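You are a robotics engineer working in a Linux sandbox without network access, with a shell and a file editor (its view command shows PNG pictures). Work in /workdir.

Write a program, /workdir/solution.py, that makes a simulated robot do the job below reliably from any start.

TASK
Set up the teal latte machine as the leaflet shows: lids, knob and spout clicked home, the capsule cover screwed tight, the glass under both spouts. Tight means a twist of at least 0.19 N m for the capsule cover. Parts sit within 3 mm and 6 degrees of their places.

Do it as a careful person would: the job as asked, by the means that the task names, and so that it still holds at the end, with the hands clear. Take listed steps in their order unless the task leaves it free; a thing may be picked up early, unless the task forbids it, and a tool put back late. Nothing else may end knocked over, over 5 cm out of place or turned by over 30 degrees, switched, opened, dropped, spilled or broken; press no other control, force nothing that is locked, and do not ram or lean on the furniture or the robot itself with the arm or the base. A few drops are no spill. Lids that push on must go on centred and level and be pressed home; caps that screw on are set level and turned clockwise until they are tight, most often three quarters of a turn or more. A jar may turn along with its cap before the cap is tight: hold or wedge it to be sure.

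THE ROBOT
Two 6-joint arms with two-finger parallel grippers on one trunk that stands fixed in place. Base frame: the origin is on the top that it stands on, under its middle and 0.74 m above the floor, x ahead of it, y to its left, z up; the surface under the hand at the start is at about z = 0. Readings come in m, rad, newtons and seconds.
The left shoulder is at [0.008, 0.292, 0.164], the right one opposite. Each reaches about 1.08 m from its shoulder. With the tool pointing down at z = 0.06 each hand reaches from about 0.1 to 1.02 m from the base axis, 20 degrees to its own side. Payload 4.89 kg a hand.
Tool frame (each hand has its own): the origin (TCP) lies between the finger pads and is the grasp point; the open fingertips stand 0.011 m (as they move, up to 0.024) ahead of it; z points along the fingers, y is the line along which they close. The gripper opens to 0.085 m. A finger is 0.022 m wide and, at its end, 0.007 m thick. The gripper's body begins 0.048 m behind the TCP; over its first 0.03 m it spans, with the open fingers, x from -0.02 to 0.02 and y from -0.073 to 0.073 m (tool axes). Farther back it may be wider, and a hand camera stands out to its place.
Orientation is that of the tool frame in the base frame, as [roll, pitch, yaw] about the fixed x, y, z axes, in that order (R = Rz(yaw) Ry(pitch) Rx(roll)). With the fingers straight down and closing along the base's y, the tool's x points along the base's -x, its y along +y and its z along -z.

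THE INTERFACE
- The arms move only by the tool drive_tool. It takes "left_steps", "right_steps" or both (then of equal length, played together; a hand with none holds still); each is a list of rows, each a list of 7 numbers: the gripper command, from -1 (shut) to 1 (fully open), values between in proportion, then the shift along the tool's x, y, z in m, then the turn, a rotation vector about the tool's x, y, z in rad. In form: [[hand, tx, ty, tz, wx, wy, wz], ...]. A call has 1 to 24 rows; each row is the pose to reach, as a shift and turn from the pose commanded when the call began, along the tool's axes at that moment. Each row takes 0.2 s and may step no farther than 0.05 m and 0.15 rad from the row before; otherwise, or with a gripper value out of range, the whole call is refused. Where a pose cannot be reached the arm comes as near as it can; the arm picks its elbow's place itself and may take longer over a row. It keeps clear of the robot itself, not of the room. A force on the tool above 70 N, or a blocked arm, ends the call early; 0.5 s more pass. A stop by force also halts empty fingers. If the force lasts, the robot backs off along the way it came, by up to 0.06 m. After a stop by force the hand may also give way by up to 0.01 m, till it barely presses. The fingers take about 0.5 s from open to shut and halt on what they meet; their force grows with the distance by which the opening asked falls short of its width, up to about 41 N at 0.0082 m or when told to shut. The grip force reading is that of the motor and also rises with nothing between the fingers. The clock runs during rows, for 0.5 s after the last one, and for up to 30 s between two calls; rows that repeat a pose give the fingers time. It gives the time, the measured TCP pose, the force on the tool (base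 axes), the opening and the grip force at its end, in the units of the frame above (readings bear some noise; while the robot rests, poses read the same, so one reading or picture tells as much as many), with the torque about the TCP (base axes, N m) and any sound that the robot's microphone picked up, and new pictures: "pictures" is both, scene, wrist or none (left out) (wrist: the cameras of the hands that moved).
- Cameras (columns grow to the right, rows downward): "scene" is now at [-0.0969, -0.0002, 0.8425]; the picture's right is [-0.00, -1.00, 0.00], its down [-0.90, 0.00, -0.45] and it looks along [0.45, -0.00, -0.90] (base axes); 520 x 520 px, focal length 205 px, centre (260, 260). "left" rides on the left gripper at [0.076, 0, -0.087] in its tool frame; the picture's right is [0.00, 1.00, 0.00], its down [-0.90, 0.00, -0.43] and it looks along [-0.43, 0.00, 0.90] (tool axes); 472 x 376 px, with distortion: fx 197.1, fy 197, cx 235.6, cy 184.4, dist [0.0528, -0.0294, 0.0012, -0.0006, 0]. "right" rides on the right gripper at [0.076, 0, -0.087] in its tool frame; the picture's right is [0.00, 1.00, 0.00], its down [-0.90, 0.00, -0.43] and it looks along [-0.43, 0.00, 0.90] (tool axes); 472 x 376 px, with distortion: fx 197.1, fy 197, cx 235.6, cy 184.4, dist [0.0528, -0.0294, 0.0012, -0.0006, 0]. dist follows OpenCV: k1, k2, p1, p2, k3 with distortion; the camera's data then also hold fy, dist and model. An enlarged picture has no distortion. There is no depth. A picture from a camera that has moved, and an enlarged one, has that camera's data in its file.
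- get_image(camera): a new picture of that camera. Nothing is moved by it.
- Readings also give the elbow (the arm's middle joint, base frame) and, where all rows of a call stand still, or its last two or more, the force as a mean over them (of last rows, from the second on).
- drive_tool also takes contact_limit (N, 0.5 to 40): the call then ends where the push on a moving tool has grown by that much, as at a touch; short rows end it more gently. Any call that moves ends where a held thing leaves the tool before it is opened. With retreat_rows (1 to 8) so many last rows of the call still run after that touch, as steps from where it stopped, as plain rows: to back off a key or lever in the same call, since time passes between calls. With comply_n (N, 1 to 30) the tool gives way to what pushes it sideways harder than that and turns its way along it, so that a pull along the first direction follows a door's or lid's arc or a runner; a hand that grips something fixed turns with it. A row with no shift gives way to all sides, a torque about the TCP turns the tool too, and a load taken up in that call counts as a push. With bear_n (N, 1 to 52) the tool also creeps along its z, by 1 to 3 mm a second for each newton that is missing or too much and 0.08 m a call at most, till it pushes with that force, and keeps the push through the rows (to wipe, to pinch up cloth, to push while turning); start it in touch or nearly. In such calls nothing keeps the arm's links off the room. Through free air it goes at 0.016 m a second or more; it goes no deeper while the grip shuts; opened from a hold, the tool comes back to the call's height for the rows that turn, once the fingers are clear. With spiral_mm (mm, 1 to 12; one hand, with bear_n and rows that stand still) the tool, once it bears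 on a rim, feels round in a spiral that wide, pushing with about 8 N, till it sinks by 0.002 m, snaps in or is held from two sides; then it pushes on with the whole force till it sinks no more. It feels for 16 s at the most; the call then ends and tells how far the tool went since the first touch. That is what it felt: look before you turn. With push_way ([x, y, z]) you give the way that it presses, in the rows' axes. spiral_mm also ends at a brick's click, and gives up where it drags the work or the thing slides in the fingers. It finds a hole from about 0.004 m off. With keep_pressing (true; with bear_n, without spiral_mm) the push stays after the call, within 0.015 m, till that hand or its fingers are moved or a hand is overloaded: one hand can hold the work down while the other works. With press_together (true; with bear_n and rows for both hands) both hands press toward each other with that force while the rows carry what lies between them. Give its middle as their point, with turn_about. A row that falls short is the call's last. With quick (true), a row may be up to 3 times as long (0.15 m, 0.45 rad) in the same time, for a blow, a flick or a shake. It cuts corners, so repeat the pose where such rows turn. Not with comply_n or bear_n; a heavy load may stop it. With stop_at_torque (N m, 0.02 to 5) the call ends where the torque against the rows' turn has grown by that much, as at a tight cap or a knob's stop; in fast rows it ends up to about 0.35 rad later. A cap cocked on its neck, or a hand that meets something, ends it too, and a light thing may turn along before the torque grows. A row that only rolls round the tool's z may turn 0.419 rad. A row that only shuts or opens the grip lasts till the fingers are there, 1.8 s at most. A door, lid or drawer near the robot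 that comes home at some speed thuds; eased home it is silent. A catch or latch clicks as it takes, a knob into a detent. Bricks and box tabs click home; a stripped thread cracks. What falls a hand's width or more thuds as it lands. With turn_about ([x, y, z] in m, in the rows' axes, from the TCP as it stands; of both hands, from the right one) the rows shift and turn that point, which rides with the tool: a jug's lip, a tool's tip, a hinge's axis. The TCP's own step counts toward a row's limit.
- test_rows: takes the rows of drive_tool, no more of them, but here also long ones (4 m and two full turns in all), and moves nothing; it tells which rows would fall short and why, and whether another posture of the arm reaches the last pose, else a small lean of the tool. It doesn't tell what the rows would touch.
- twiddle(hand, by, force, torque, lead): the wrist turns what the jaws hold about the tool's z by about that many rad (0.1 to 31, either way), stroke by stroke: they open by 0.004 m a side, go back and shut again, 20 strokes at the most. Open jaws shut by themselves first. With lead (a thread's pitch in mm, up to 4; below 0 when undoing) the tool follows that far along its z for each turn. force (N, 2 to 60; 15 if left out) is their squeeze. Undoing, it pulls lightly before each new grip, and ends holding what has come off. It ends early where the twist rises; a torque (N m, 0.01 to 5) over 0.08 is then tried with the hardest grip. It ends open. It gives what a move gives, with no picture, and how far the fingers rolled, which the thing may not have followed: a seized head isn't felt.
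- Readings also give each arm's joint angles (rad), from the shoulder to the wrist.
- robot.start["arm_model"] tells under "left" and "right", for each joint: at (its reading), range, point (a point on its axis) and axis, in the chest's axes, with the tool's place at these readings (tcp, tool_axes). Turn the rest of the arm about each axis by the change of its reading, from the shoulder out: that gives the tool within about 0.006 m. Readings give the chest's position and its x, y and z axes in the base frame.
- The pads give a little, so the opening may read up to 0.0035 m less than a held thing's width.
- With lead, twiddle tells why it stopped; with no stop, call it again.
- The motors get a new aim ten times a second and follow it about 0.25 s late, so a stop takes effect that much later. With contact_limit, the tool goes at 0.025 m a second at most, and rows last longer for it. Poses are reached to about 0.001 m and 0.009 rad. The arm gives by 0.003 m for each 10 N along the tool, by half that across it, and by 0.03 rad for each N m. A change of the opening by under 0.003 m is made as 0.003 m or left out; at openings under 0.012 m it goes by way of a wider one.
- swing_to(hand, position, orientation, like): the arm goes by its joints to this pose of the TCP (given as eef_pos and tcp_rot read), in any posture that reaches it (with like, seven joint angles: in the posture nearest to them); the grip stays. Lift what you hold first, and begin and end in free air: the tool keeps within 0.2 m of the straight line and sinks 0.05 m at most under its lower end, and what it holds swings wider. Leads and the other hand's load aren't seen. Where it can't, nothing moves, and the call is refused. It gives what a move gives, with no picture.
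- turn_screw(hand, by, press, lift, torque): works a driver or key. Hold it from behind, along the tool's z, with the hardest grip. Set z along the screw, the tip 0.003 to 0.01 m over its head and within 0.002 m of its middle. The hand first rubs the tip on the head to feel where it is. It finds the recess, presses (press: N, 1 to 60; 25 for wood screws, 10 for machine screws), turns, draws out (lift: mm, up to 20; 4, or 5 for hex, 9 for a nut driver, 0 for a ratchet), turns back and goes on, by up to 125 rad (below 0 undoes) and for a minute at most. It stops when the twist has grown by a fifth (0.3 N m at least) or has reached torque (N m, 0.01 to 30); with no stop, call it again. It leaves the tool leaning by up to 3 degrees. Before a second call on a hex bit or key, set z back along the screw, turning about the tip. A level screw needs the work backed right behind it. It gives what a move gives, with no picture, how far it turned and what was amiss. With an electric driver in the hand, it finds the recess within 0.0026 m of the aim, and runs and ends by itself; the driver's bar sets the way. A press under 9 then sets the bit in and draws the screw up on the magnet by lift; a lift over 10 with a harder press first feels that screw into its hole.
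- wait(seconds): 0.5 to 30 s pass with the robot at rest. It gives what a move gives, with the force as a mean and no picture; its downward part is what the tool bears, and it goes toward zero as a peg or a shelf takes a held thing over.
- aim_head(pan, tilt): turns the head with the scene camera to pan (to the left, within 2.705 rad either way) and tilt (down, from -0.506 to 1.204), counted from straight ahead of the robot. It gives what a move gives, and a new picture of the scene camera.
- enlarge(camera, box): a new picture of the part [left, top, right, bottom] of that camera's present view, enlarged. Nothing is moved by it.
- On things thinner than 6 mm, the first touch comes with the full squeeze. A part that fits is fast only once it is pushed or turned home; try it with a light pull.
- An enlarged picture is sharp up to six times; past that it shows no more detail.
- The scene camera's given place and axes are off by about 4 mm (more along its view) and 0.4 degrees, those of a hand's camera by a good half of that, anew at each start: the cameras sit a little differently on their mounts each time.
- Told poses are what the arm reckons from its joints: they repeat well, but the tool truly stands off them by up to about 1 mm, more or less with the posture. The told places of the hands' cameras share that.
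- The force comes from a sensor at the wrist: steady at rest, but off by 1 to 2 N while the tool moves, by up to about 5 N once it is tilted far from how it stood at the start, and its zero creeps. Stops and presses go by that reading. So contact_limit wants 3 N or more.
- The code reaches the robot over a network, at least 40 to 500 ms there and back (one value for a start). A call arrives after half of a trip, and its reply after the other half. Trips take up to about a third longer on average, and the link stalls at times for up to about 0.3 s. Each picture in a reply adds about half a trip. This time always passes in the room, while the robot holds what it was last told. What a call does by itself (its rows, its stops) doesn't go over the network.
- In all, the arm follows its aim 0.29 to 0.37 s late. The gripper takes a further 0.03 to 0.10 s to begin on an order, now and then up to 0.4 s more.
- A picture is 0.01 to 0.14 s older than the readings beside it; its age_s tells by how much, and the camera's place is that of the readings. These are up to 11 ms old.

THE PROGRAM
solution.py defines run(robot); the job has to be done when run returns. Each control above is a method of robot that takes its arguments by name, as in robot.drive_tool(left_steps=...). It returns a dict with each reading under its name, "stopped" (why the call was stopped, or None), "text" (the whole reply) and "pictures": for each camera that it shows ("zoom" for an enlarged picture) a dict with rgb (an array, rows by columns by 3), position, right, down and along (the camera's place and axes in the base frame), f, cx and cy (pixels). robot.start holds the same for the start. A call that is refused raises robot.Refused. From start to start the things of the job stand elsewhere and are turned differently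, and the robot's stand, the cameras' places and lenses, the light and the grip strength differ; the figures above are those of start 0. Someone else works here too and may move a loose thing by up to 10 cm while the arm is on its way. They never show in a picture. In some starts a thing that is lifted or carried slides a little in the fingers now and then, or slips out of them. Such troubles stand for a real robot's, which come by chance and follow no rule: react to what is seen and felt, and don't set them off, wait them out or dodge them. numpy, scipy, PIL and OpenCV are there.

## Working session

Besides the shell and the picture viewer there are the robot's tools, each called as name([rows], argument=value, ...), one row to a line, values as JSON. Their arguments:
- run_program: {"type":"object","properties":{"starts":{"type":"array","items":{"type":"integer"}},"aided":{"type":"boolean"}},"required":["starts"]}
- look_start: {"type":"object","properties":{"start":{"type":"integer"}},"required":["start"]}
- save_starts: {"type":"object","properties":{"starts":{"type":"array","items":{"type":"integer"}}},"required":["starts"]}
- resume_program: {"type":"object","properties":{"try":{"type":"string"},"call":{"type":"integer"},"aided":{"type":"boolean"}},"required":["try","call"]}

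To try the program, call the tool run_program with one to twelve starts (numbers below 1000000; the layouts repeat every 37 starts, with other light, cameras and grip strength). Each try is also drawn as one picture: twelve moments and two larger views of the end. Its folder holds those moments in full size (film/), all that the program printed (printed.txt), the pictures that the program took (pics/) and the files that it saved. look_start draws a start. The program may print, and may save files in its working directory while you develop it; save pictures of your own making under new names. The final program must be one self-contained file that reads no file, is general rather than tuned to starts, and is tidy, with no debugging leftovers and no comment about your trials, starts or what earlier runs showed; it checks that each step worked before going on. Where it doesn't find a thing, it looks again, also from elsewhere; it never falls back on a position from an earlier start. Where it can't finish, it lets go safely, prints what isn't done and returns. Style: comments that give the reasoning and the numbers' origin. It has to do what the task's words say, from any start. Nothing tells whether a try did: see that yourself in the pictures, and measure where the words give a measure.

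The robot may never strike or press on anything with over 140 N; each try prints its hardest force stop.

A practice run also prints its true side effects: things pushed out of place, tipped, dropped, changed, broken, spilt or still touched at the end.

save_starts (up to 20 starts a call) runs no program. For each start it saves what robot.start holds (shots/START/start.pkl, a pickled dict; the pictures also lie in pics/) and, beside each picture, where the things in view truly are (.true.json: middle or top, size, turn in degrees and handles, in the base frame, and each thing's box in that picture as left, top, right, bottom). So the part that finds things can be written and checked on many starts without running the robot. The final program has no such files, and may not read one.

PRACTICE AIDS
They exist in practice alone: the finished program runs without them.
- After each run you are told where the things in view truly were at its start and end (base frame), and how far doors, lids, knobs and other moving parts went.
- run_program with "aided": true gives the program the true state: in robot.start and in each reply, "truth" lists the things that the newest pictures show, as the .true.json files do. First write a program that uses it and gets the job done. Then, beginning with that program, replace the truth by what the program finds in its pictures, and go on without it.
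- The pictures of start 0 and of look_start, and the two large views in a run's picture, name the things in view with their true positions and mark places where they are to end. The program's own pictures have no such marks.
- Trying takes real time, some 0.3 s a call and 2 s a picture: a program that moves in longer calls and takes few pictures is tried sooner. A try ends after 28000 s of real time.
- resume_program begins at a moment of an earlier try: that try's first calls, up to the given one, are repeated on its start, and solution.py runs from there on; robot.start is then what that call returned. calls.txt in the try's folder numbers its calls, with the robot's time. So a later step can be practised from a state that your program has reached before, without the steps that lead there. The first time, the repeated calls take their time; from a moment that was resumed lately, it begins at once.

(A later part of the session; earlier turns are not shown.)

```bash
cd /workdir && cat src/g_cell.py
```

```text
# -------------------------------------------------------------- the robot

class Trouble(Exception):
    """A step has not worked; the text tells what was seen or felt."""


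class Hand(Arm):
    """An arm with its latest readings, its camera, and what it holds: (part, its pose in the tool)."""

    def __init__(self, side, start):
        super().__init__(start['arm_model'][side]['point'][0])
        self.side = side
        self.opening = .085
        self.load = None
        self.read(start)
        self.camera = Camera(start['pictures'][side], self.pose)

    def read(self, reply):
        self.pose = shift(*reply[self.side + '_eef_pos'])
        self.pose[:3, :3] = Rotation.from_euler('xyz', reply[self.side + '_tcp_rot']).as_matrix()
        self.joints = np.delete(reply[self.side + '_joint angles'], 2)
        self.width = float(np.clip(reply[self.side + '_gripper_width'], 0, .085))
        self.force = np.array(reply[self.side + '_contact_force'], float)

    @property
    def load_pose(self):
        return self.pose @ self.load[1]

    @property
    def pads_yaw(self):
        """The heading of the pads' faces, across the line along which they close."""
        return math.atan2(-self.pose[0, 1], self.pose[1, 1])

    def carrying_to(self, pose):
        """The tool pose that brings the load to this pose."""
        return pose @ inv(self.load[1])


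class Camera:
    """A camera's lens and whole picture, and how it rides on its carrier: as told, and the correction to that."""

    def __init__(self, picture, carrier):
        self.whole = {key: picture[key] for key in ('rgb', 'f', 'cx', 'cy')}
        told = shift(*picture['position'])
        told[:3, :3] = Rotation.from_matrix(np.transpose([picture[k] for k in ('right', 'down', 'along')])).as_matrix()
        self.on_carrier = inv(carrier) @ told
        self.mount = np.zeros(6)


def eased(length):
    """Stops from 0 to 1 along a way that is this many full steps long, slower at both ends.

    The last stop comes twice: the arm lags by a third of a second, and readings are wanted at rest.
    """
    speeds = [min(1., .35 * (k + 1)) for k in range(int(length / 2) + 3)]
    count = next(n for n in range(1, len(speeds) + 1) if 2 * sum(speeds[:n]) >= length)
    steps = np.array(speeds[:count] + speeds[count - 1::-1] + [0])
    return np.cumsum(steps) / steps.sum()


class Cell:
    """The robot, and where the things are thought to be."""

    def __init__(self, robot):
        self.robot = robot
        self.hands = [Hand('left', robot.start), Hand('right', robot.start)]
        self.scene = Camera(robot.start['pictures']['scene'], np.eye(4))
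        self.places = {BENCH: np.eye(4), MAST: np.eye(4)}
        self.seated = []
        # The parts that have fallen at some time, and so may lie in any attitude.
        self.dropped = set()
        # (thing, pose) for where a missing thing may be: still to be looked at, and looked at in vain.
        self.hunches, self.tried = [], []
        # Where to search first. The arms' feet hide most from the scene camera.
        self.trail = [hand.foot for hand in self.hands]
        self.last_seen = {}
        # Whether the part in work has clicked home or has been screwed tight.
        self.fast = False
        # Whether the machine has had a jolt since the parts that lie loose on it were last seen.
        self.shaken = False
        # After one hard stop, every move is made slowly and ends at a touch.
        self.wary = False

    def call(self, control, **arguments):
        try:
            reply = getattr(self.robot, control)(**arguments)
        except self.robot.Refused as refusal:
            raise Trouble(f'{control} was refused: {refusal}') from refusal
        for hand in self.hands:
            if hand.side + '_eef_pos' in reply:
                hand.read(reply)
        self.fast |= 'snap' in reply['text']
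        self.wary |= 'passed its limit' in str(reply['stopped'])
        for hand in self.hands:
            stop = str(hand.side + '_steps' in arguments and reply['stopped'])
            hand.margin += .012 * ('on something' in stop)
            # Shut on a load, the fingers stand some 8 mm wider than they are asked to.
            if hand.load and ('left the tool' in stop or hand.width < hand.opening + MM):
                part, pose, hand.load = hand.load[0], hand.load_pose, None
                # It has fallen into its seat, if it was over that, or else onto the bench.
                seat = self.places[part.host] @ part.seat if part.host in self.places else np.eye(4)
                over = norm(seat[:2, 3] - pose[:2, 3]) < .03
                self.dropped.add(part)
                self.lose(part, standing(*pose[:2, 3], yaw_of(pose), over * seat[2, 3]))
                # It may still hang between the fingers, where no search would find it.
                self.jaws(hand, opened(hand.width))
                raise Trouble(f'the {part.name} has slipped out of the fingers')
        return reply

    def other(self, hand):
        return self.hands[hand is self.hands[0]]

    def unfitted(self):
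        return [part for part in PARTS if part not in self.seated]

    def missing(self):
        held = [hand.load[0] for hand in self.hands if hand.load]
        return [thing for thing in (MACHINE, BLOCK, *PARTS) if thing not in (*self.places, *self.seated, *held)]

    def attitudes(self, things):
        """(thing, rest, span of headings) for each way in which these things may stand or lie.

        Much looks nearly the same turned by half, so each half turn counts as a way of its own.
        """
        return [(thing, rest, (start, min(start + math.pi, last))) for thing in things
                for rest, (first, last) in thing.rests + thing.falls * (thing in self.dropped)
                for start in np.arange(first, max(last, first + DEG), math.pi)]

    def lose(self, thing, pose):
        """Give up a thing's place, with those of the parts on it, and search from this pose on."""
        stuck = [part for part in IN_BLOCK if part not in self.seated]
        for lost in (thing, *{MACHINE: self.seated, BLOCK: stuck}.get(thing, ())):
            self.places.pop(lost, None)
        self.hunches.append((thing, pose))
        self.trail = [pose[:3, 3]]
        self.last_seen[thing] = pose

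    def open_hunches(self):
        """The hunches that are still worth a look; the block's holes count among them."""
        holes = [(part, self.places[BLOCK] @ hole) for part, hole in IN_BLOCK.items() if BLOCK in self.places]
        return [(thing, pose) for thing, pose in holes + self.hunches
                if thing in self.missing() and vacant(thing, pose, self.places)
                and not any(other is thing and alike(thing, pose, there) for other, there in self.tried)]

    def with_seated(self, places):
        """Add to these places those of the parts that sit on the machine."""
        for part in self.seated:
            if part.host in places:
                places.setdefault(part, places[part.host] @ part.seat)
        return places

    def space(self, hand, beside=True):
        """The hand's room among all that is known or suspected, with the other arm beside it or not."""
        places = self.with_seated({**dict(self.open_hunches()[::-1]), **self.places})
        return Space(hand, places, self.other(hand), self.other(hand).joints if beside else None)

    def drive(self, hand, poses, **options):
        """Play these tool poses as rows. Gives the last reply, at the first stop at the latest."""
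        origin = hand.pose
        for first in range(0, len(poses), 24):
            steps = [inv(origin) @ pose for pose in poses[first:first + 24]]
            rows = [[hand.opening / .0425 - 1, *map(float, step[:3, 3]), *map(float, rotvec(step))] for step in steps]
            reply = self.call('drive_tool', **{hand.side + '_steps': rows}, **options)
            if reply['stopped']:
                break
            origin = origin @ steps[-1]
        return reply

    def line(self, hand, goal, step=.02, **options):
        """Go straight to the goal, by at most this step (m) a row."""
        way = inv(hand.pose) @ goal
        length = max(norm(way[:3, 3]) / step, norm(rotvec(way)) / .1)
        return self.drive(hand, [between(hand.pose, goal, share) for share in eased(length)], **options)

    def go(self, hand, goal, step=.02, **options):
        """Go straight to the goal, where nothing should be in the way."""
        self.arrive(hand, goal, self.line(hand, goal, step, **(self.guard() | options)))

    def guard(self):
        """15 N is well above what the wrist's sensor is off by in a tilted, moving hand."""
        return dict(contact_limit=15) if self.wary else {}

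    def arrive(self, hand, goal, reply):
        if reply['stopped']:
            raise Trouble(f'the {hand.side} hand was {reply["stopped"].split(";")[0]}')
        if norm(hand.pose[:3, 3] - goal[:3, 3]) > .01:
            raise Trouble(f'the {hand.side} hand fell short of its goal')

    def settle(self, hand, goal, point=(0, 0, 0), within=.2 * MM):
        """Work off what the joints' play leaves between the goal and this point of the tool."""
        for _ in range(4):
            if norm((apply(goal, point) - apply(hand.pose, point))[:2]) < within:
                break
            self.go(hand, goal)

    def jaws(self, hand, opening):
        hand.opening = float(np.clip(opening, 0, .085))
        self.drive(hand, [hand.pose] * 2)

    def route(self, hand, joints, patience=200):
        """While a thing's place isn't known, the hand keeps above the tallest."""
        return self.space(hand).route(hand.joints, joints, hand.width, hand.load, .25 * bool(self.missing()), patience)

    def gets_to(self, hand, postures):
        """Go to the first of these postures to which there is a free way, and tell whether there was one."""
        for joints in postures:
            if np.abs(joints - hand.joints).max() < .01:
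                return True
            if (way := self.route(hand, joints)) is not None:
                self.follow(hand, way, self.guard())
                return True
        return False

    def travel(self, hand, goal, feeling=0.):
        """Go to this tool pose by a way that is clear of everything. The planner has found one before, by chance.

        Within the distance 'feeling' of the goal the hand goes slowly and stops at a touch.
        """
        way = self.route(hand, hand.solve(goal)[0], 1000)
        if way is None:
            raise Trouble(f'no free way for the {hand.side} hand')
        points = hand.links(way)[0][:, :3, 3]
        near = np.argmax(np.linalg.norm(points - points[-1], axis=1) < feeling) if feeling else len(way)
        for stretch, guard in ((way[:near + 1], self.guard()), (way[near:], dict(contact_limit=8))):
            if len(stretch) > 1:
                self.follow(hand, stretch, guard)

    def follow(self, hand, way, guard):
        poses = hand.links(way)[0]
        # Rows may step 0.05 m and 0.15 rad; a load is carried more gently.
        lengths = [max(norm(b[:3, 3] - a[:3, 3]) / (.03 if hand.load else .04), norm(rotvec(inv(a) @ b)) / .125)
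                   for a, b in zip(poses, poses[1:])]
        along = np.r_[0, np.cumsum(lengths)]
        stops = eased(along[-1]) * along[-1]
        rows = hand.links(np.transpose([np.interp(stops, along, q) for q in way.T]))[0]
        self.arrive(hand, poses[-1], self.drive(hand, rows, **guard))

    def outlook(self, hand, joints=None, picture=None):
        """What this hand's camera (None: the scene camera) has in sight, as the arm stands or with these joints.

        Without a picture it serves to work out what would show.
        """
        camera, carrier, shapes, balls = hand.camera if hand else self.scene, np.eye(4), [], []
        for each in self.hands:
            supposed = each is hand and joints is not None
            poses, links = each.links(joints if supposed else each.joints)
            pose = poses[0] if supposed else each.pose
            carrier = pose if each is hand else carrier
            balls.append(np.c_[links[0], each.RADII])
            shapes.append((hand_shape(round(each.width, 3)), pose))
            if each.load:
                shapes.append((each.load[0].shape, pose @ each.load[1]))
        return View(picture or camera.whole, carrier @ camera.on_carrier, camera.mount,
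                    self.places, shapes, np.vstack(balls))

    def look(self, hand, points, margin=.012):
        """A picture by this hand's camera (None: the scene camera), enlarged to these points and a margin (m)."""
        view = self.outlook(hand)
        in_camera = apply(inv(view.pose), points)
        pixels, pad = view.pixels(in_camera), margin * view.f / max(in_camera[:, 2].min(), .05)
        low, high = np.clip(pixels.min(0) - pad, 0, view.size), np.clip(pixels.max(0) + pad, 0, view.size)
        # Enlarging by more than six shows no more detail.
        span = view.size * np.clip(((high - low) / view.size).max(), 1 / 6, 1)
        corner = np.clip((low + high - span) / 2, 0, view.size - span)
        box = [int(round(edge)) for edge in (*corner, *(corner + span))]
        reply = self.call('enlarge', camera=hand.side if hand else 'scene', box=box)
        return self.outlook(hand, picture=reply['pictures']['zoom'])
```

```bash
cd /workdir && cat src/d_view.py; cat tools/dv.py; cat dev/t107.py; ls runs/048_start1131 runs/047_start1131
```

```text
# ----------------------------------------------------- pictures and fitting

# What an edge counts that is out of sight: about as much as one that meets something by chance.
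UNSEEN = .25
CHANCE = np.random.default_rng(0)


class View:
    """An enlarged picture, which has no distortion, with its camera.

    'told' is the camera's pose as the robot reckons it; 'mount' (shared by all views of
    that camera) holds the correction for how it really sits. What may hide an edge is listed in
    'places' (the things, as far as they are known), in 'screens' (the hands, as shape and
    pose) and in 'balls' (the arms, as x, y, z and radius).
    """

    def __init__(self, picture, told, mount, places, screens, balls):
        self.rgb, self.size = picture['rgb'], np.array(picture['rgb'].shape[1::-1])
        self.f, self.centre = picture['f'], np.array([picture['cx'], picture['cy']]) - .5
        self.told, self.mount, self.places, self.screens, self.balls = told, mount, places, screens, balls
        self._slopes = {}

    @property
    def pose(self):
        return self.told @ nudge(self.mount)

    def shrunk(self, factor):
        cx, cy = (self.centre + .5) * factor
        rgb = cv2.resize(self.rgb, None, fx=factor, fy=factor, interpolation=cv2.INTER_AREA)
        return View(dict(rgb=rgb, f=self.f * factor, cx=cx, cy=cy),
                    self.told, self.mount, self.places, self.screens, self.balls)

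    def pixels(self, in_camera):
        return in_camera[..., :2] / np.maximum(in_camera[..., 2:], 1e-3) * self.f + self.centre

    def project(self, points):
        return self.pixels(apply(inv(self.pose), points))

    def inside(self, pixels, border=3):
        return ((pixels > border) & (pixels < self.size - 1 - border)).all(-1)

    def tints(self, blur, black):
        """Log brightness, log(red / green) and log(blue / green): alike in light and in shade.

        'black' is added first, to keep the grain of dark places down.
        """
        light = cv2.GaussianBlur(np.log(self.rgb.astype(np.float32) + black), (0, 0), blur)
        return np.dstack([light.mean(2), light[..., ::2] - light[..., 1:2]])

    def slopes(self, blur):
        """The tints' gradients at this blur, along x and then along y, each in units of its own grain."""
        if blur not in self._slopes:
            image = self.tints(blur, 25)
            gx, gy = cv2.Sobel(image, -1, 1, 0), cv2.Sobel(image, -1, 0, 1)
            grain = np.percentile(np.hypot(gx[::3, ::3], gy[::3, ::3]), 35, axis=(0, 1))
            grain = np.float32(math.sqrt(3) * np.maximum(grain, np.array([.012, .004, .004]) / blur))
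            self._slopes[blur] = np.dstack([gx / grain, gy / grain])
        return self._slopes[blur]

    def crests(self):
        """For each of eight directions, how firm an edge across it lies within a pixel or two."""
        gx, gy = np.dsplit(self.slopes(1.2), 2)
        xx, xy, yy = (gx * gx).sum(2), (gx * gy).sum(2), (gy * gy).sum(2)
        out = np.zeros((8, *xx.shape), np.float32)
        for k in range(8):
            c, s = math.cos(k * math.pi / 8), math.sin(k * math.pi / 8)
            strength = np.sqrt(np.maximum(3 * (c * c * xx + 2 * c * s * xy + s * s * yy) - 2 * (xx + yy), 0))
            crest = firmness(strength) * (strength > .92 * cv2.dilate(strength, None))
            out[k] = cv2.blur(cv2.dilate(crest, None), (3, 3))
        out[:, [0, -1]] = out[:, :, [0, -1]] = UNSEEN
        return out

    def roughly_met(self, in_camera, normals, weight):
        """The share of these edge samples that lie on a crest, for each row of their points in the camera's frame."""
        column, row = np.clip(np.rint(self.pixels(np.float32(in_camera))), 0, self.size - 1).astype(int).T
        direction = np.rint(np.arctan2(normals[:, 1], normals[:, 0]) * 8 / math.pi).astype(int) % 8
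        return weight @ self.crests[direction[:, None], row, column] / weight.sum()

    def response(self, pixels, normals, tone, blur, averaged):
        """How strong an edge across these normals is at these pixels (rows by columns).

        Some edges are averaged over five places along them, which halves the grain.
        """
        steps = [averaged * normals[..., ::-1] * (k, -k) for k in (-6, -3, 0, 3, 6)]
        g = sum(cv2.remap(self.slopes(blur), (pixels + step).astype(np.float32), None, cv2.INTER_LINEAR)
                for step in steps) * np.where(averaged, .4, .2)
        nx, ny = normals[..., :1], normals[..., 1:]
        across = g[..., :3] * nx + g[..., 3:] * ny
        along = g[..., 3:] * nx - g[..., :3] * ny
        strength = np.sqrt(np.maximum((across ** 2 - 2 * along ** 2).sum(-1), 0))
        return np.where(tone * across.sum(-1) < 0, 0, strength)

    def hidden(self, in_camera, own=None):
        """Which of these points of the camera's frame lie behind something other than their own shape."""
        pose = self.pose
        middles, rays = apply(inv(pose), self.balls[:, :3]), unit(in_camera)
        along = rays @ middles.T
        hidden = ((along > 0) & (along < np.linalg.norm(in_camera, axis=1)[:, None])
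                  & ((middles ** 2).sum(1) - along ** 2 < self.balls[:, 3] ** 2)).any(1)
        for screen, place in self.screens + [(thing.shape, place) for thing, place in self.places.items()]:
            if screen.solids and screen.solids is not getattr(own, 'solids', None) and not hidden.all():
                there = inv(place) @ pose
                hidden[~hidden] = screen.hides(apply(there, in_camera[~hidden]), there[:3, 3], 1.2 * MM)
        return hidden

    def facing(self, shape, seen):
        """The samples of a shape that face the camera; their points in its frame, normals in the picture, weights.

        'seen' is the shape's pose in the camera's frame.
        """
        s = shape.samples[shape.shown(inv(seen)[:3, 3])]
        points = apply(seen, s[:, :3])
        step = self.pixels(apply(seen, s[:, :3] + 1e-4 * s[:, 3:6])) - self.pixels(points)
        # An edge that runs towards the camera is foreshortened, and counts for less.
        share = np.minimum(np.linalg.norm(step, axis=1) * np.abs(points[:, 2]) / self.f / 1e-4, 1)
        # So do marks on a face that is seen at a grazing angle, since they crowd together.
        squarely = np.abs((unit(points) @ seen[:3, :3] * s[:, 6:9]).sum(1))
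        share *= np.where((s[:, 6:9] == s[:, 9:12]).all(1), np.minimum(squarely / .3, 1), 1)
        keep = share > .25
        return s[keep], points[keep], unit(step[keep])[:, ::-1] * (1, -1), (share * s[:, 14])[keep]

    def edges(self, shape, seen):
        """Those of the facing samples that show in the picture; their pixels, normals, depths and weights."""
        s, points, normals, weight = self.facing(shape, seen)
        pixels = self.pixels(points)
        keep = self.inside(pixels) & (points[:, 2] > .03)
        keep[keep] = ~self.hidden(points[keep], shape)
        return s[keep], pixels[keep], normals[keep], points[keep, 2], weight[keep]


def firmness(strength):
    """0 for grain, towards 1 for any true edge: strong edges must not outvote faint ones."""
    return strength ** 2 / (strength ** 2 + 9)


def match(view, shape, seen, reach):
    """Pair each edge sample with the likeliest edge of the picture within reach (m) of it."""
    s, pixels, normals, depth, weight = view.edges(shape, seen)
    if len(s) < 4:
        return None
    scale = view.f / np.median(depth)
    span = max(2.5, reach * scale)
    offsets = np.linspace(-span, span, 2 * min(30, int(2 * span)) + 1)
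    probe = pixels[:, None] + normals[:, None] * offsets[:, None]
    # The edges of clear things are always faint. Others are averaged where they run straight for 24 pixels.
    averaged = shape.clear | (s[:, 15] * scale > 24)
    strength = view.response(probe, normals[:, None], s[:, 13:14], 1.2 if span < 12 else 2., averaged[:, None, None])
    left, middle, right = strength[:, :-2], strength[:, 1:-1], strength[:, 2:]
    merit = ((middle >= left) & (middle > right)) * firmness(middle) * middle ** .25
    merit = merit * np.exp(-(offsets[1:-1] / span) ** 2 * 1.5)
    row, best = np.arange(len(s)), merit.argmax(1)
    a, b, c = left[row, best], middle[row, best], right[row, best]
    peak = np.clip((a - c) / np.minimum(2 * (a - 2 * b + c), -1e-6), -.5, .5)
    offset = offsets[best + 1] + peak * (offsets[1] - offsets[0])
    return dict(points=s[:, :3], normals=normals, found=pixels + normals * offset[:, None],
                metres=depth / view.f, full=weight, weight=weight * firmness(b) * (merit[row, best] > 0))


def fit(terms, spread, reaches, start=0.):
    """Move the parameters from their start till the shapes' edges lie on those of the pictures.

    terms: (view, shape, function from the parameters to the shape's pose in the camera's frame).
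    spread: how large each parameter is expected to be. reaches: the shrinking search width, in mm.
    Gives the parameters and the share of the edges that were met.
    """
    x = np.zeros(len(spread)) + start
    for reach in reaches:
        pairs = [(view, seen, match(view, shape, seen(x), reach * MM)) for view, shape, seen in terms]
        pairs = [pair for pair in pairs if pair[2]]
        if not pairs:
            return x, 0.

        def gaps(x):
            return np.concatenate([((view.pixels(apply(seen(x), m['points'])) - m['found'])
                                    * m['normals']).sum(1) * m['metres'] for view, seen, m in pairs])

        weight, full, metres = (np.concatenate([m[key] for _, _, m in pairs])
                                for key in ('weight', 'full', 'metres'))
        gap = gaps(x)
        slope = np.array([(gaps(x + step) - gap) / 1e-3 for step in np.diag(spread * 1e-3)]).T
        # Neighbouring samples err together, hence the generous 0.6 mm for each.
        noise = np.maximum(.6 * MM, metres)
        here, change = x / spread, np.zeros(len(x))
        for _ in range(6):
            width = np.maximum(reach * .3 * MM, .6 * metres)
            w = weight / (1 + ((gap + slope @ change) / width) ** 2) ** 2 / noise ** 2
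            normal = slope.T @ (slope * w[:, None]) + np.eye(len(x))
            change = -np.linalg.solve(normal, slope.T @ (w * gap) + here)
        x = x + change * spread
    met = np.exp(-(gaps(x) / np.maximum(.7 * MM, 1.3 * metres)) ** 2)
    return x, float((weight * met).sum() / full.sum())


def refit(view, shape, pose, spread, reaches=(5, 3, 2, 1.2, .8, .8), about=None):
    """A shape's pose by this view, and the share of its edges that it shows there.

    The spread counts in the shape's own frame, or in the frame 'about'.
    """
    about = pose if about is None else about
    seen, rest = inv(view.pose) @ about, inv(about) @ pose
    x, met = fit([(view, shape, lambda x: seen @ nudge(x) @ rest)], spread, reaches)
    return about @ nudge(x) @ rest, met


def visible(view, shape, pose):
    """The share of a shape's edges, of those that face the camera, that nothing hides or cuts off."""
    seen = inv(view.pose) @ pose
    return len(view.edges(shape, seen)[0]) / max(1, len(view.facing(shape, seen)[0]))


def hunt(view, shape, pose, spread, about):
    """The few shifts and turns, of thousands within this spread, that bring most of a shape's edges together."""
    s, _, normals, depth, weight = view.edges(shape, inv(view.pose) @ pose)
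    if len(s) < 8:
        return []
    some = np.s_[::1 + len(s) // 100]
    points, seen = apply(inv(about) @ pose, s[some, :3]), inv(view.pose) @ about
    best = np.zeros((1, 6))
    # Each round scatters less widely round the best of the last, and looks at a finer picture (pixels to the mm).
    for scatter, fineness, kept in ((1, .7, 24), (.3, 1, 14), (.12, 1.6, 6)):
        coarse = view.shrunk(min(1., fineness / MM * np.median(depth) / view.f))
        tries = np.vstack([best, *(best[:, None] + CHANCE.normal(0, scatter, (len(best), 4000 // len(best), 6)))])
        steps = tries * spread
        moved = points @ Rotation.from_rotvec(-steps[:, 3:]).as_matrix() + steps[:, None, :3]
        merits = coarse.roughly_met(apply(seen, moved), normals[some], weight[some]) - .003 * (tries ** 2).sum(1)
        chosen = []
        for _ in range(kept):
            chosen.append(merits.argmax())
            merits[((moved[:, ::5] - moved[chosen[-1], ::5]) ** 2).sum(2).mean(1) < (2 * MM) ** 2] = -1
        best = tries[chosen]
    return best * spread


def seek(view, shape, pose, spreads, about, doubt=.04):
    """A shape's pose by a sharp view, and the share of its edges met.

    It is expected within the first spread of this pose, but may lie anywhere within the second. A plain fit
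    would then settle on a neighbouring edge, such as the grid's next slot or a shadow's rim. A far pose
    has to beat the near one by the share 'doubt'.
    """
    def shown(there):
        return view.edges(shape, inv(view.pose) @ there)[4].sum() + 1

    def worth(found, met):
        """Nothing is gained by hiding edges, and of two fits that are alike the nearer is the likelier."""
        stray = np.linalg.norm(apply(found, shape.hull) - apply(pose, shape.hull), axis=1).mean()
        return UNSEEN + (met - UNSEEN) * min(1., shown(found) / shown(pose)) - 5 * stray

    near, far = spreads
    plain = refit(view, shape, pose, near, (2.5, 1.5, 1, .8, .8), about)
    rivals = [refit(view, shape, there @ inv(about) @ pose, np.maximum(near, far / 3), (1.5, 1, .8, .8), there)
              for there in (about @ nudge(x) for x in hunt(view, shape, pose, far, about))]
    return max([plain] + rivals, key=lambda result: worth(*result) + doubt * (result is plain))
import sys,pickle,glob,os
sys.path.insert(0,'/workdir/tools')
for _f in sorted(glob.glob('/workdir/src/*.py')):
    exec(compile(open(_f).read(),_f,'exec'))
from mont import mont
from PIL import Image
np.set_printoptions(precision=2,suppress=True,linewidth=170)
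def draw(view,items,scale=1,label='',reach=None):
    im=cv2.resize(view.rgb,None,fx=scale,fy=scale,interpolation=cv2.INTER_CUBIC).copy()
    for shape,seen in items:
        s,px,n,d,w=view.edges(shape,seen)
        for p in px:
            cv2.circle(im,tuple(np.round(((p+.5)*scale-.5)*8).astype(int)),6,(255,0,0),-1,cv2.LINE_AA,3)
    cv2.putText(im,label,(3,12),0,.42,(255,255,0),1,cv2.LINE_AA)
    return Image.fromarray(im)
exec(open('/workdir/dev/names.py').read())
BY_NAME={t.name:t for t in PARTS+[MACHINE,BLOCK,LEAFLET,ROOM,BENCH,MAST]}
def load_log(run):
    L=pickle.load(open(glob.glob(f'/workdir/runs/{run}*/log.pkl')[0],'rb'))
    for p in L: p['rgb']=cv2.imdecode(p['rgb'],cv2.IMREAD_UNCHANGED)
    return L
class Fake:
    def __init__(s,i=0): s.start=pickle.load(open(f'/workdir/shots/{i}/start.pkl','rb'))
def job_at(p,start=0):
    j=Job(Fake(start)); j.places={BY_NAME[k]:v for k,v in p['places'].items()}
    for h in j.hands:
        d=p['hands'][h.side]; h.pose=d['pose']; h.joints=d['joints']; h.width=d['width']; h.camera.mount[:]=d['mount']; h.camera.on_carrier=d.get('on_carrier',h.camera.on_carrier); h.load=d['load'] and (BY_NAME[d['load'][0]],d['load'][1])
    j.seated=[BY_NAME[n] for n in p.get('seated',[])]
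    j.dropped={BY_NAME[n] for n in p.get('dropped',[])}
    j.scene.mount[:]=p.get('scene_mount',0)
    if p['cam']=='scene': j.scene.on_carrier=Camera(p,np.eye(4)).on_carrier
    return j
def view_of(p,j=None):
    j=j or job_at(p); h=[h for h in j.hands if h.side==p['cam']]; h=h[0] if h else None
    return j,h,j.outlook(h,picture=p)
__name__='x'
exec(open('/workdir/dev/t2.py').read())
import json
j=Job(Fake(0)); j.places.update(true_places(layout(21).values()))
for part in (TRAY,GRID): j.places[part]=j.places[part.host]@part.seat; j.seated.append(part)
L,R=j.hands; R.joints=RESTS[0]
def tool(n):
    d=json.load(open(f'runs/047_start1131/pics/{n}_zoom.json')); d['rgb']=None
    return Camera(d,np.eye(4)).on_carrier@inv(L.camera.on_carrier)
T=j.places.pop(TANK); L.load=TANK,inv(tool(177))@T; L.pose=tool(180); L.joints=L.solve(L.pose)[0]; L.width=.054
way=j.route(L,L.solve(tool(192))[0])
poses,links=L.links(way)
print([(p.name,len(p.shape.hull)) for p in PARTS])
sp=j.space(L)
for k in range(0,len(way),2):
    P=poses[k]; pts=apply(P@L.load[1],TANK.shape.samples[:,:3]); f,b=hand_balls(.054)
    lf={LEAFLET:j.places[LEAFLET]}
    print(k,P[:3,3]*1e3,'tank-leaflet %.0f tank-riser %.0f hand %.0f links %.0f | planner %.0f'%(clearance(pts,lf).min()*1e3,clearance(pts,{ROOM:j.places[ROOM]}).min()*1e3,(clearance(apply(P,b[:,:3]),lf)-b[:,3]).min()*1e3,(clearance(links[k],lf)-L.BULK).min()*1e3,sp.gaps(way[k],.054,L.load)[0]*1e3))
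runs/047_start1131:
calls.txt
film
film.png
pics
printed.txt
solution.py

runs/048_start1131:
calls.txt
film
film.png
pics
printed.txt
solution.py
```

```bash
cd /workdir && cat src/i_look.py; grep -n "LEAFLET\|ROOM" src/c_kit.py src/e_find.py src/h_plan.py
```

```text
# -------------------------------------------------------------- surveying

# A square of the bench, to be searched in one picture, and the places of such squares.
PATCH = Thing('patch', Shape().mark(110, 110, 0, 10).mark(55, 55, 0, 10))
PATCHES = [shift(x, y) for x in (.1, .3, .5) for y in (-.42, -.22, -.02, .18, .36, .54)]
# From this merit on, a guess is worth a close look.
HUNCH = .33


class Surveyor(Planner):
    """Finds the things: the scene camera gives hunches, which a hand's camera confirms."""

    def __init__(self, robot):
        super().__init__(robot)
        self.ready = False
        self.unfound = set()
        # Where a fallen part has been looked for from several sides.
        self.dug = []

    def idle(self, hand, rests):
        """Bring an arm into one of these rests; if need be, the other arm makes way first."""
        other = self.other(hand)
        for aside in [other.joints, *self.rests(other)[:5]]:
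            if self.gets_to(other, [aside]) and self.gets_to(hand, rests):
                return
        raise Trouble(f'no free way for the {hand.side} hand')

    def retire(self, *hands):
        for hand in hands:
            self.idle(hand, self.rests(hand)[:6])

    # --- looking

    def middle_view(self):
        """The scene camera's view of the middle of the bench, up to the leaflet's height."""
        return self.look(None, [(x, y, z) for x, z in ((.2, 0), (.72, .38)) for y in (-.3, .32)], 0)

    def tiles(self):
        """The scene camera's view of the whole bench, in six pictures that overlap."""
        return [self.look(None, [(x + a, y + b, 0) for a in (-.17, .17) for b in (-.19, .19)], 0)
                for x in (.15, .45) for y in (-.34, .02, .38)]

    def glance(self, thing, pose, hands, margin):
        """A picture of a thing by the first of these cameras that has it in sight as it stands; or None."""
        for hand in hands:
            view = self.outlook(hand)
            sight = view.pose[:3, 3] - pose[:3, 3]
            # At six times, a hand's camera has 1.8 pixels to the millimetre at 0.65 m.
            near = hand is None or norm(sight) < min(.65, 1.5 * sight[2])
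            if near and visible(view, thing.shape, pose) > (.6 if thing in (MACHINE, LEAFLET) else .9):
                return self.look(hand, apply(pose, thing.shape.hull), margin)
        return None

    def eye_at(self, hand, point, distance, heading, slant):
        """The tool pose from which the hand's camera looks at this point, this far off the vertical.

        The point is put 15 degrees above the picture's middle, where the fingers don't hide it.
        """
        sight = unit(hand.camera.on_carrier[:3, :3] @ (0, -math.tan(15 * DEG), 1))
        tool = turn(z=heading) @ turn(y=math.pi - slant + math.asin(-sight[0]))
        return shift(*point) @ tool @ shift(*-(hand.camera.on_carrier[:3, 3] + distance * sight))

    def go_and_see(self, hand, thing, pose, margin, headings=np.arange(8) * 45 * DEG, distance=.38):
        """A picture of a thing from the place that shows most of it for the least way; or None."""
        self.retire(self.other(hand))
        points = apply(pose, thing.shape.hull)
        # Seen from 24 degrees off the vertical, both the top and the sides of a thing show well.
        slants, headings = np.transpose(list(itertools.product(np.array([24, 12, 36]) * DEG, headings)))
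        joints = hand.solve([self.eye_at(hand, (points.min(0) + points.max(0)) / 2, distance, heading, slant)
                             for slant, heading in zip(slants, headings)])
        free = self.space(hand).gaps(joints, hand.width, hand.load) > .025
        ways = np.abs(joints - hand.joints) @ (1, 1, 1, .5, .5, .3) + 4 * np.abs(slants - 24 * DEG)
        merits = {k: visible(self.outlook(hand, joints[k]), thing.shape, pose) - .02 * ways[k]
                  for k in np.flatnonzero(free)}
        best = [joints[k] for k in sorted(merits, key=merits.get, reverse=True)[:3] if merits[k] > .2]
        return self.look(hand, points, margin) if self.gets_to(hand, best) else None

    def handiest(self, pose):
        """The hands, a free and near one first."""
        return sorted(self.hands, key=lambda hand: (bool(hand.load), norm(hand.foot - pose[:3, 3])))

    def look_round(self, hand, thing, pose, margin):
        """Pictures of a thing from three sides, the machine's front among them, as far as the hand gets there."""
        headings = yaw_of(self.places[MACHINE]) + (90 - hand.mirror[1] * np.array([0, -80, 80])) * DEG
        return list(filter(None, (self.go_and_see(hand, thing, pose, margin, heading + np.array([0, -.3, .3]), .33)
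                                  for heading in headings)))

    def close_look(self, thing, pose, margin, closer=False):
        """A picture of a thing by a hand's camera; or None."""
        hands = self.handiest(pose)
        views = (self.go_and_see(hand, thing, pose, margin, distance=.28 if closer else .38) for hand in hands)
        return not closer and self.glance(thing, pose, hands, margin) or next(filter(None, views), None)

    # --- the cameras' mounts

    def calibrate(self, hand):
        """Find how the hand's camera really sits, from views of the machine from three sides."""
        machine = self.places[MACHINE]
        views = self.look_round(hand, MACHINE, machine, .02)
        if len(views) < 2:
            raise Trouble(f'the {hand.side} hand finds no way round the machine')
        spread = np.r_[(10, 10, .3, .03, .03, 1) * MM_DEG, (3.5, 3.5, 3.5, .25, .25, .25) * MM_DEG]
        # The machine may be 20 mm off and the camera 10 mm, as far as from one edge to the next. Each picture
        # by itself shows the sum of both errors; the camera's share turns with the hand, which tells them apart.
        shares, sums, starts = [], [], [np.zeros(12)]
        for view in views:
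            found, _ = seek(view, MACHINE.shape, machine, (GUESSED, spread[:6]), machine, 0)
            shares.append(np.c_[(inv(view.told) @ machine)[:2, :2], -np.eye(2)])
            sums.append((inv(view.pose) @ found - inv(view.told) @ machine)[:2, 3])
            starts.append(np.r_[(inv(machine) @ found)[:3, 3], np.zeros(9)])
        for some in (views, *itertools.combinations(views, 2)):
            share, total = (np.concatenate([rows[views.index(view)] for view in some]) for rows in (shares, sums))
            starts.append(np.eye(12)[:, [0, 1, 6, 7]] @ np.linalg.lstsq(share, total, rcond=None)[0])
        terms = [(view, MACHINE.shape, lambda x, view=view: inv(view.told @ nudge(x[6:])) @ machine @ nudge(x[:6]))
                 for view in views]
        x, met = max((fit(terms, spread, (7, 5, 3, 2, 1.2, .8, .8), start) for start in starts),
                     key=lambda result: result[1])
        if met < SEEN:
            raise Trouble(f'the {hand.side} camera does not show the machine where it was found')
        hand.camera.mount[:] = x[6:]
        self.places[MACHINE] = machine @ nudge(x[:6])

    def get_bearings(self):
        """Find the machine and the leaflet, and by the machine how the three cameras sit."""
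        for thing in (MACHINE, LEAFLET, ROOM):
            self.places.pop(thing, None)
        views = [self.middle_view()]
        for hand in (*self.hands, None):
            for worth, thing, pose in candidates(self.attitudes([MACHINE, LEAFLET]), views):
                if worth > FOUND and vacant(thing, pose, self.places):
                    self.places.setdefault(thing, pose)
            if MACHINE in self.places and LEAFLET in self.places:
                break
            if hand is None:
                raise Trouble('the machine and its leaflet are not both in sight')
            self.retire(hand)
            views = [self.middle_view(), self.look(hand, [(.2, -.5, 0), (.2, .5, 0), (.7, 0, .4)], 0)]
        self.places[ROOM] = self.places[LEAFLET] = find_leaflet(views[0], self.places[LEAFLET])
        # The hunches keep the shoulders off the tall things while the hands go round the machine.
        self.hunches = []
        self.suspect(self.tiles())
        guessed = self.places[MACHINE]
        for hand in self.hands:
            self.calibrate(hand)
        self.retire(*self.hands)
        view, machine = self.middle_view(), self.places[MACHINE]
        # The scene camera's error shifts all things about alike.
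        error = shift(*machine[:3, 3] - guessed[:3, 3])
        self.hunches = [(thing, error @ pose) for thing, pose in self.hunches]
        start = np.r_[(inv(view.told) @ error @ view.pose)[:3, 3], view.mount[3:]]
        terms = [(view, MACHINE.shape, lambda x: inv(view.told @ nudge(x)) @ machine)]
        # The base has edges only 4 mm apart, so the fit is also begun a little to each side.
        spread = (4, 4, 6, .4, .4, .4) * MM_DEG
        mount, met = max((fit(terms, spread, (5, 5, 3, 2, 1.2, 1), start + side * step)
                          for step in np.diag(spread)[:3] for side in (-1, 0, 1)), key=lambda result: result[1])
        if met < SEEN:
            raise Trouble('the scene camera does not show the machine where the hands saw it')
        self.scene.mount[:] = mount
        # The room goes by the first picture, now with the camera's true pose: the leaflet may have been moved since.
        self.places[ROOM] = self.places[LEAFLET] = find_leaflet(views[0], error @ self.places[LEAFLET])
        self.ready = True

    # --- keeping track

    def suspect(self, views):
        self.hunches += [(thing, pose) for worth, thing, pose in candidates(self.attitudes(self.missing()), views)
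                         if worth > HUNCH]

    def review(self):
        """Someone else works here too: see that what stands loose, and is in sight, has stayed where it was."""
        for thing, pose in without(self.places, BENCH, MAST, LEAFLET, ROOM).items():
            view = on_bench(thing, pose) and self.glance(thing, pose, [*self.hands, None], .015)
            if view:
                found, met, _ = judge([view], thing, pose)
                if met < .4 or norm(found[:3, 3] - pose[:3, 3]) > 5 * MM:
                    self.lose(thing, pose)
        if view := self.glance(LEAFLET, self.places[LEAFLET], [None], .1):
            self.places[LEAFLET] = find_leaflet(view, self.places[LEAFLET])

    def follow_hunches(self):
        """Take a close look at each hunch, a closer one where that leaves a doubt, and keep what they show."""
        while hunches := self.open_hunches():
            hunch = thing, pose = hunches[0]
            for closer in (False, True):
                worth, view = 0, self.close_look(*hunch, .04, closer)
                if view:
                    view.places = without(self.with_seated({**self.places, hunch[0]: hunch[1]}), hunch[0])
                    worth, thing, pose = identify(view, self.attitudes(self.missing()), hunch)
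                aside = norm((middle_of(thing, pose) - middle_of(*hunch))[:2, 3]) > .015
                if aside or not HUNCH < worth <= FOUND:
                    break
            self.tried.append(hunch)
            # A part that has fallen next to something and fits none of its attitudes well may be held up by it.
            if thing in self.dropped and worth < .55 and self.dig_out(thing, pose if worth > HUNCH else hunch[1]):
                continue
            # Far from the picture's middle, only a very good fit is taken without a second look.
            if worth > (.7 if aside else self.convincing(thing, pose)):
                self.places[thing] = pose
                self.with_seated(self.places)
            elif aside and worth > HUNCH:
                self.hunches.insert(0, (thing, pose))

    def convincing(self, thing, pose, heaped=False):
        """The merit from which a fit is believed.

        With many attitudes to choose from, a fallen thing fits much else by up to 0.6. So until a whole search has
        failed, more is asked of it where it is heaped, or farther from where it fell than things slide or roll.
        """
        if thing not in self.dropped or self.failures[thing]:
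            return FOUND
        far = norm((pose - self.last_seen[thing])[:2, 3]) > .25
        return .62 if far else .56 if heaped else FOUND

    def dig_out(self, part, pose):
        """Look from several sides for a part that may lean or lie on something here. Tells whether it was found."""
        middle, others = middle_of(part, pose)[:3, 3], self.with_seated(without(self.places, BENCH))
        if (part not in PARTS or MACHINE not in others or clearance(apply(pose, part.shape.hull), others).min() > .03
                or any(norm(middle - spot) < .035 for spot in self.dug)):
            return False
        self.dug.append(middle)
        views = []
        for hand in self.handiest(pose):
            views += self.look_round(hand, part, pose, .06) if len(views) < 2 else []
        for view in views:
            view.places = others
        worth, pose = rummage(views, part, pose) if len(views) > 1 else (0, pose)
        if worth > self.convincing(part, pose, heaped=True):
            self.places[part] = pose
        return part in self.places

    def survey(self, part):
        """Know where everything is. What has been searched for in vain is searched for again when its turn comes."""
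        if not self.ready:
            self.get_bearings()
        self.review()
        self.follow_hunches()
        sought = set(self.missing()) - self.unfound | {MACHINE, part}
        patches = sorted(PATCHES, key=lambda patch: min(norm(patch[:3, 3] - point) for point in self.trail))
        for patch in [None] + patches:
            if not sought & set(self.missing()):
                break
            if patch is None:
                self.retire(*[hand for hand in self.hands if not hand.load])
            self.suspect([self.middle_view(), *self.tiles()] if patch is None
                         else list(filter(None, [self.close_look(PATCH, patch, .03)])))
            self.follow_hunches()
            # What lies on the machine's base doesn't stand out in the pictures of the bench.
            for x, y in (*itertools.product((-.095, .095), (-.045, .045)), (0, -.045)) if patch is None else ():
                if part in self.dropped and part in self.missing() and MACHINE in self.places:
                    self.dig_out(part, self.places[MACHINE] @ shift(x, y, .028))
        self.hunches, self.tried, self.dug, self.unfound = [], [], [], set(self.missing())
        for thing in {MACHINE, part} & self.unfound:
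            # Next time it is also looked for lying down.
            self.dropped.add(thing)
            self.failures[thing] += 1
            raise Trouble(f'the {thing.name} is nowhere to be seen')
src/c_kit.py:300:LEAFLET = Thing('leaflet', Shape().box(210, 1, 0, 301, frame=shift(0, -.0925, .1) @ turn(x=-28.3 * DEG)),
src/c_kit.py:302:LEAFLET.rests = [(np.eye(4), (-120 * DEG, -60 * DEG))]
src/c_kit.py:303:ROOM = Thing('room', Shape().box(220, 103, 0, 98, (0, -3), edges=None)
src/e_find.py:181:    view.places = without(view.places, LEAFLET, ROOM)
src/e_find.py:182:    fits = [(pose, SEEN), judge([view], LEAFLET, pose)]
src/e_find.py:185:        guesses = [pose] + [guess for *_, guess in candidates([(LEAFLET, *LEAFLET.rests[0])], [view])[:2]]
src/e_find.py:186:        fits += [judge([view], LEAFLET, guess @ shift(.084 * step, back))
src/e_find.py:302:    if ROOM in places and thing in PARTS:
src/e_find.py:304:        riser = blocks_of({ROOM: places[ROOM]})[0]
src/e_find.py:308:    others = {other: there for other, there in without(places, BENCH, ROOM).items() if on_bench(other, there)}
```

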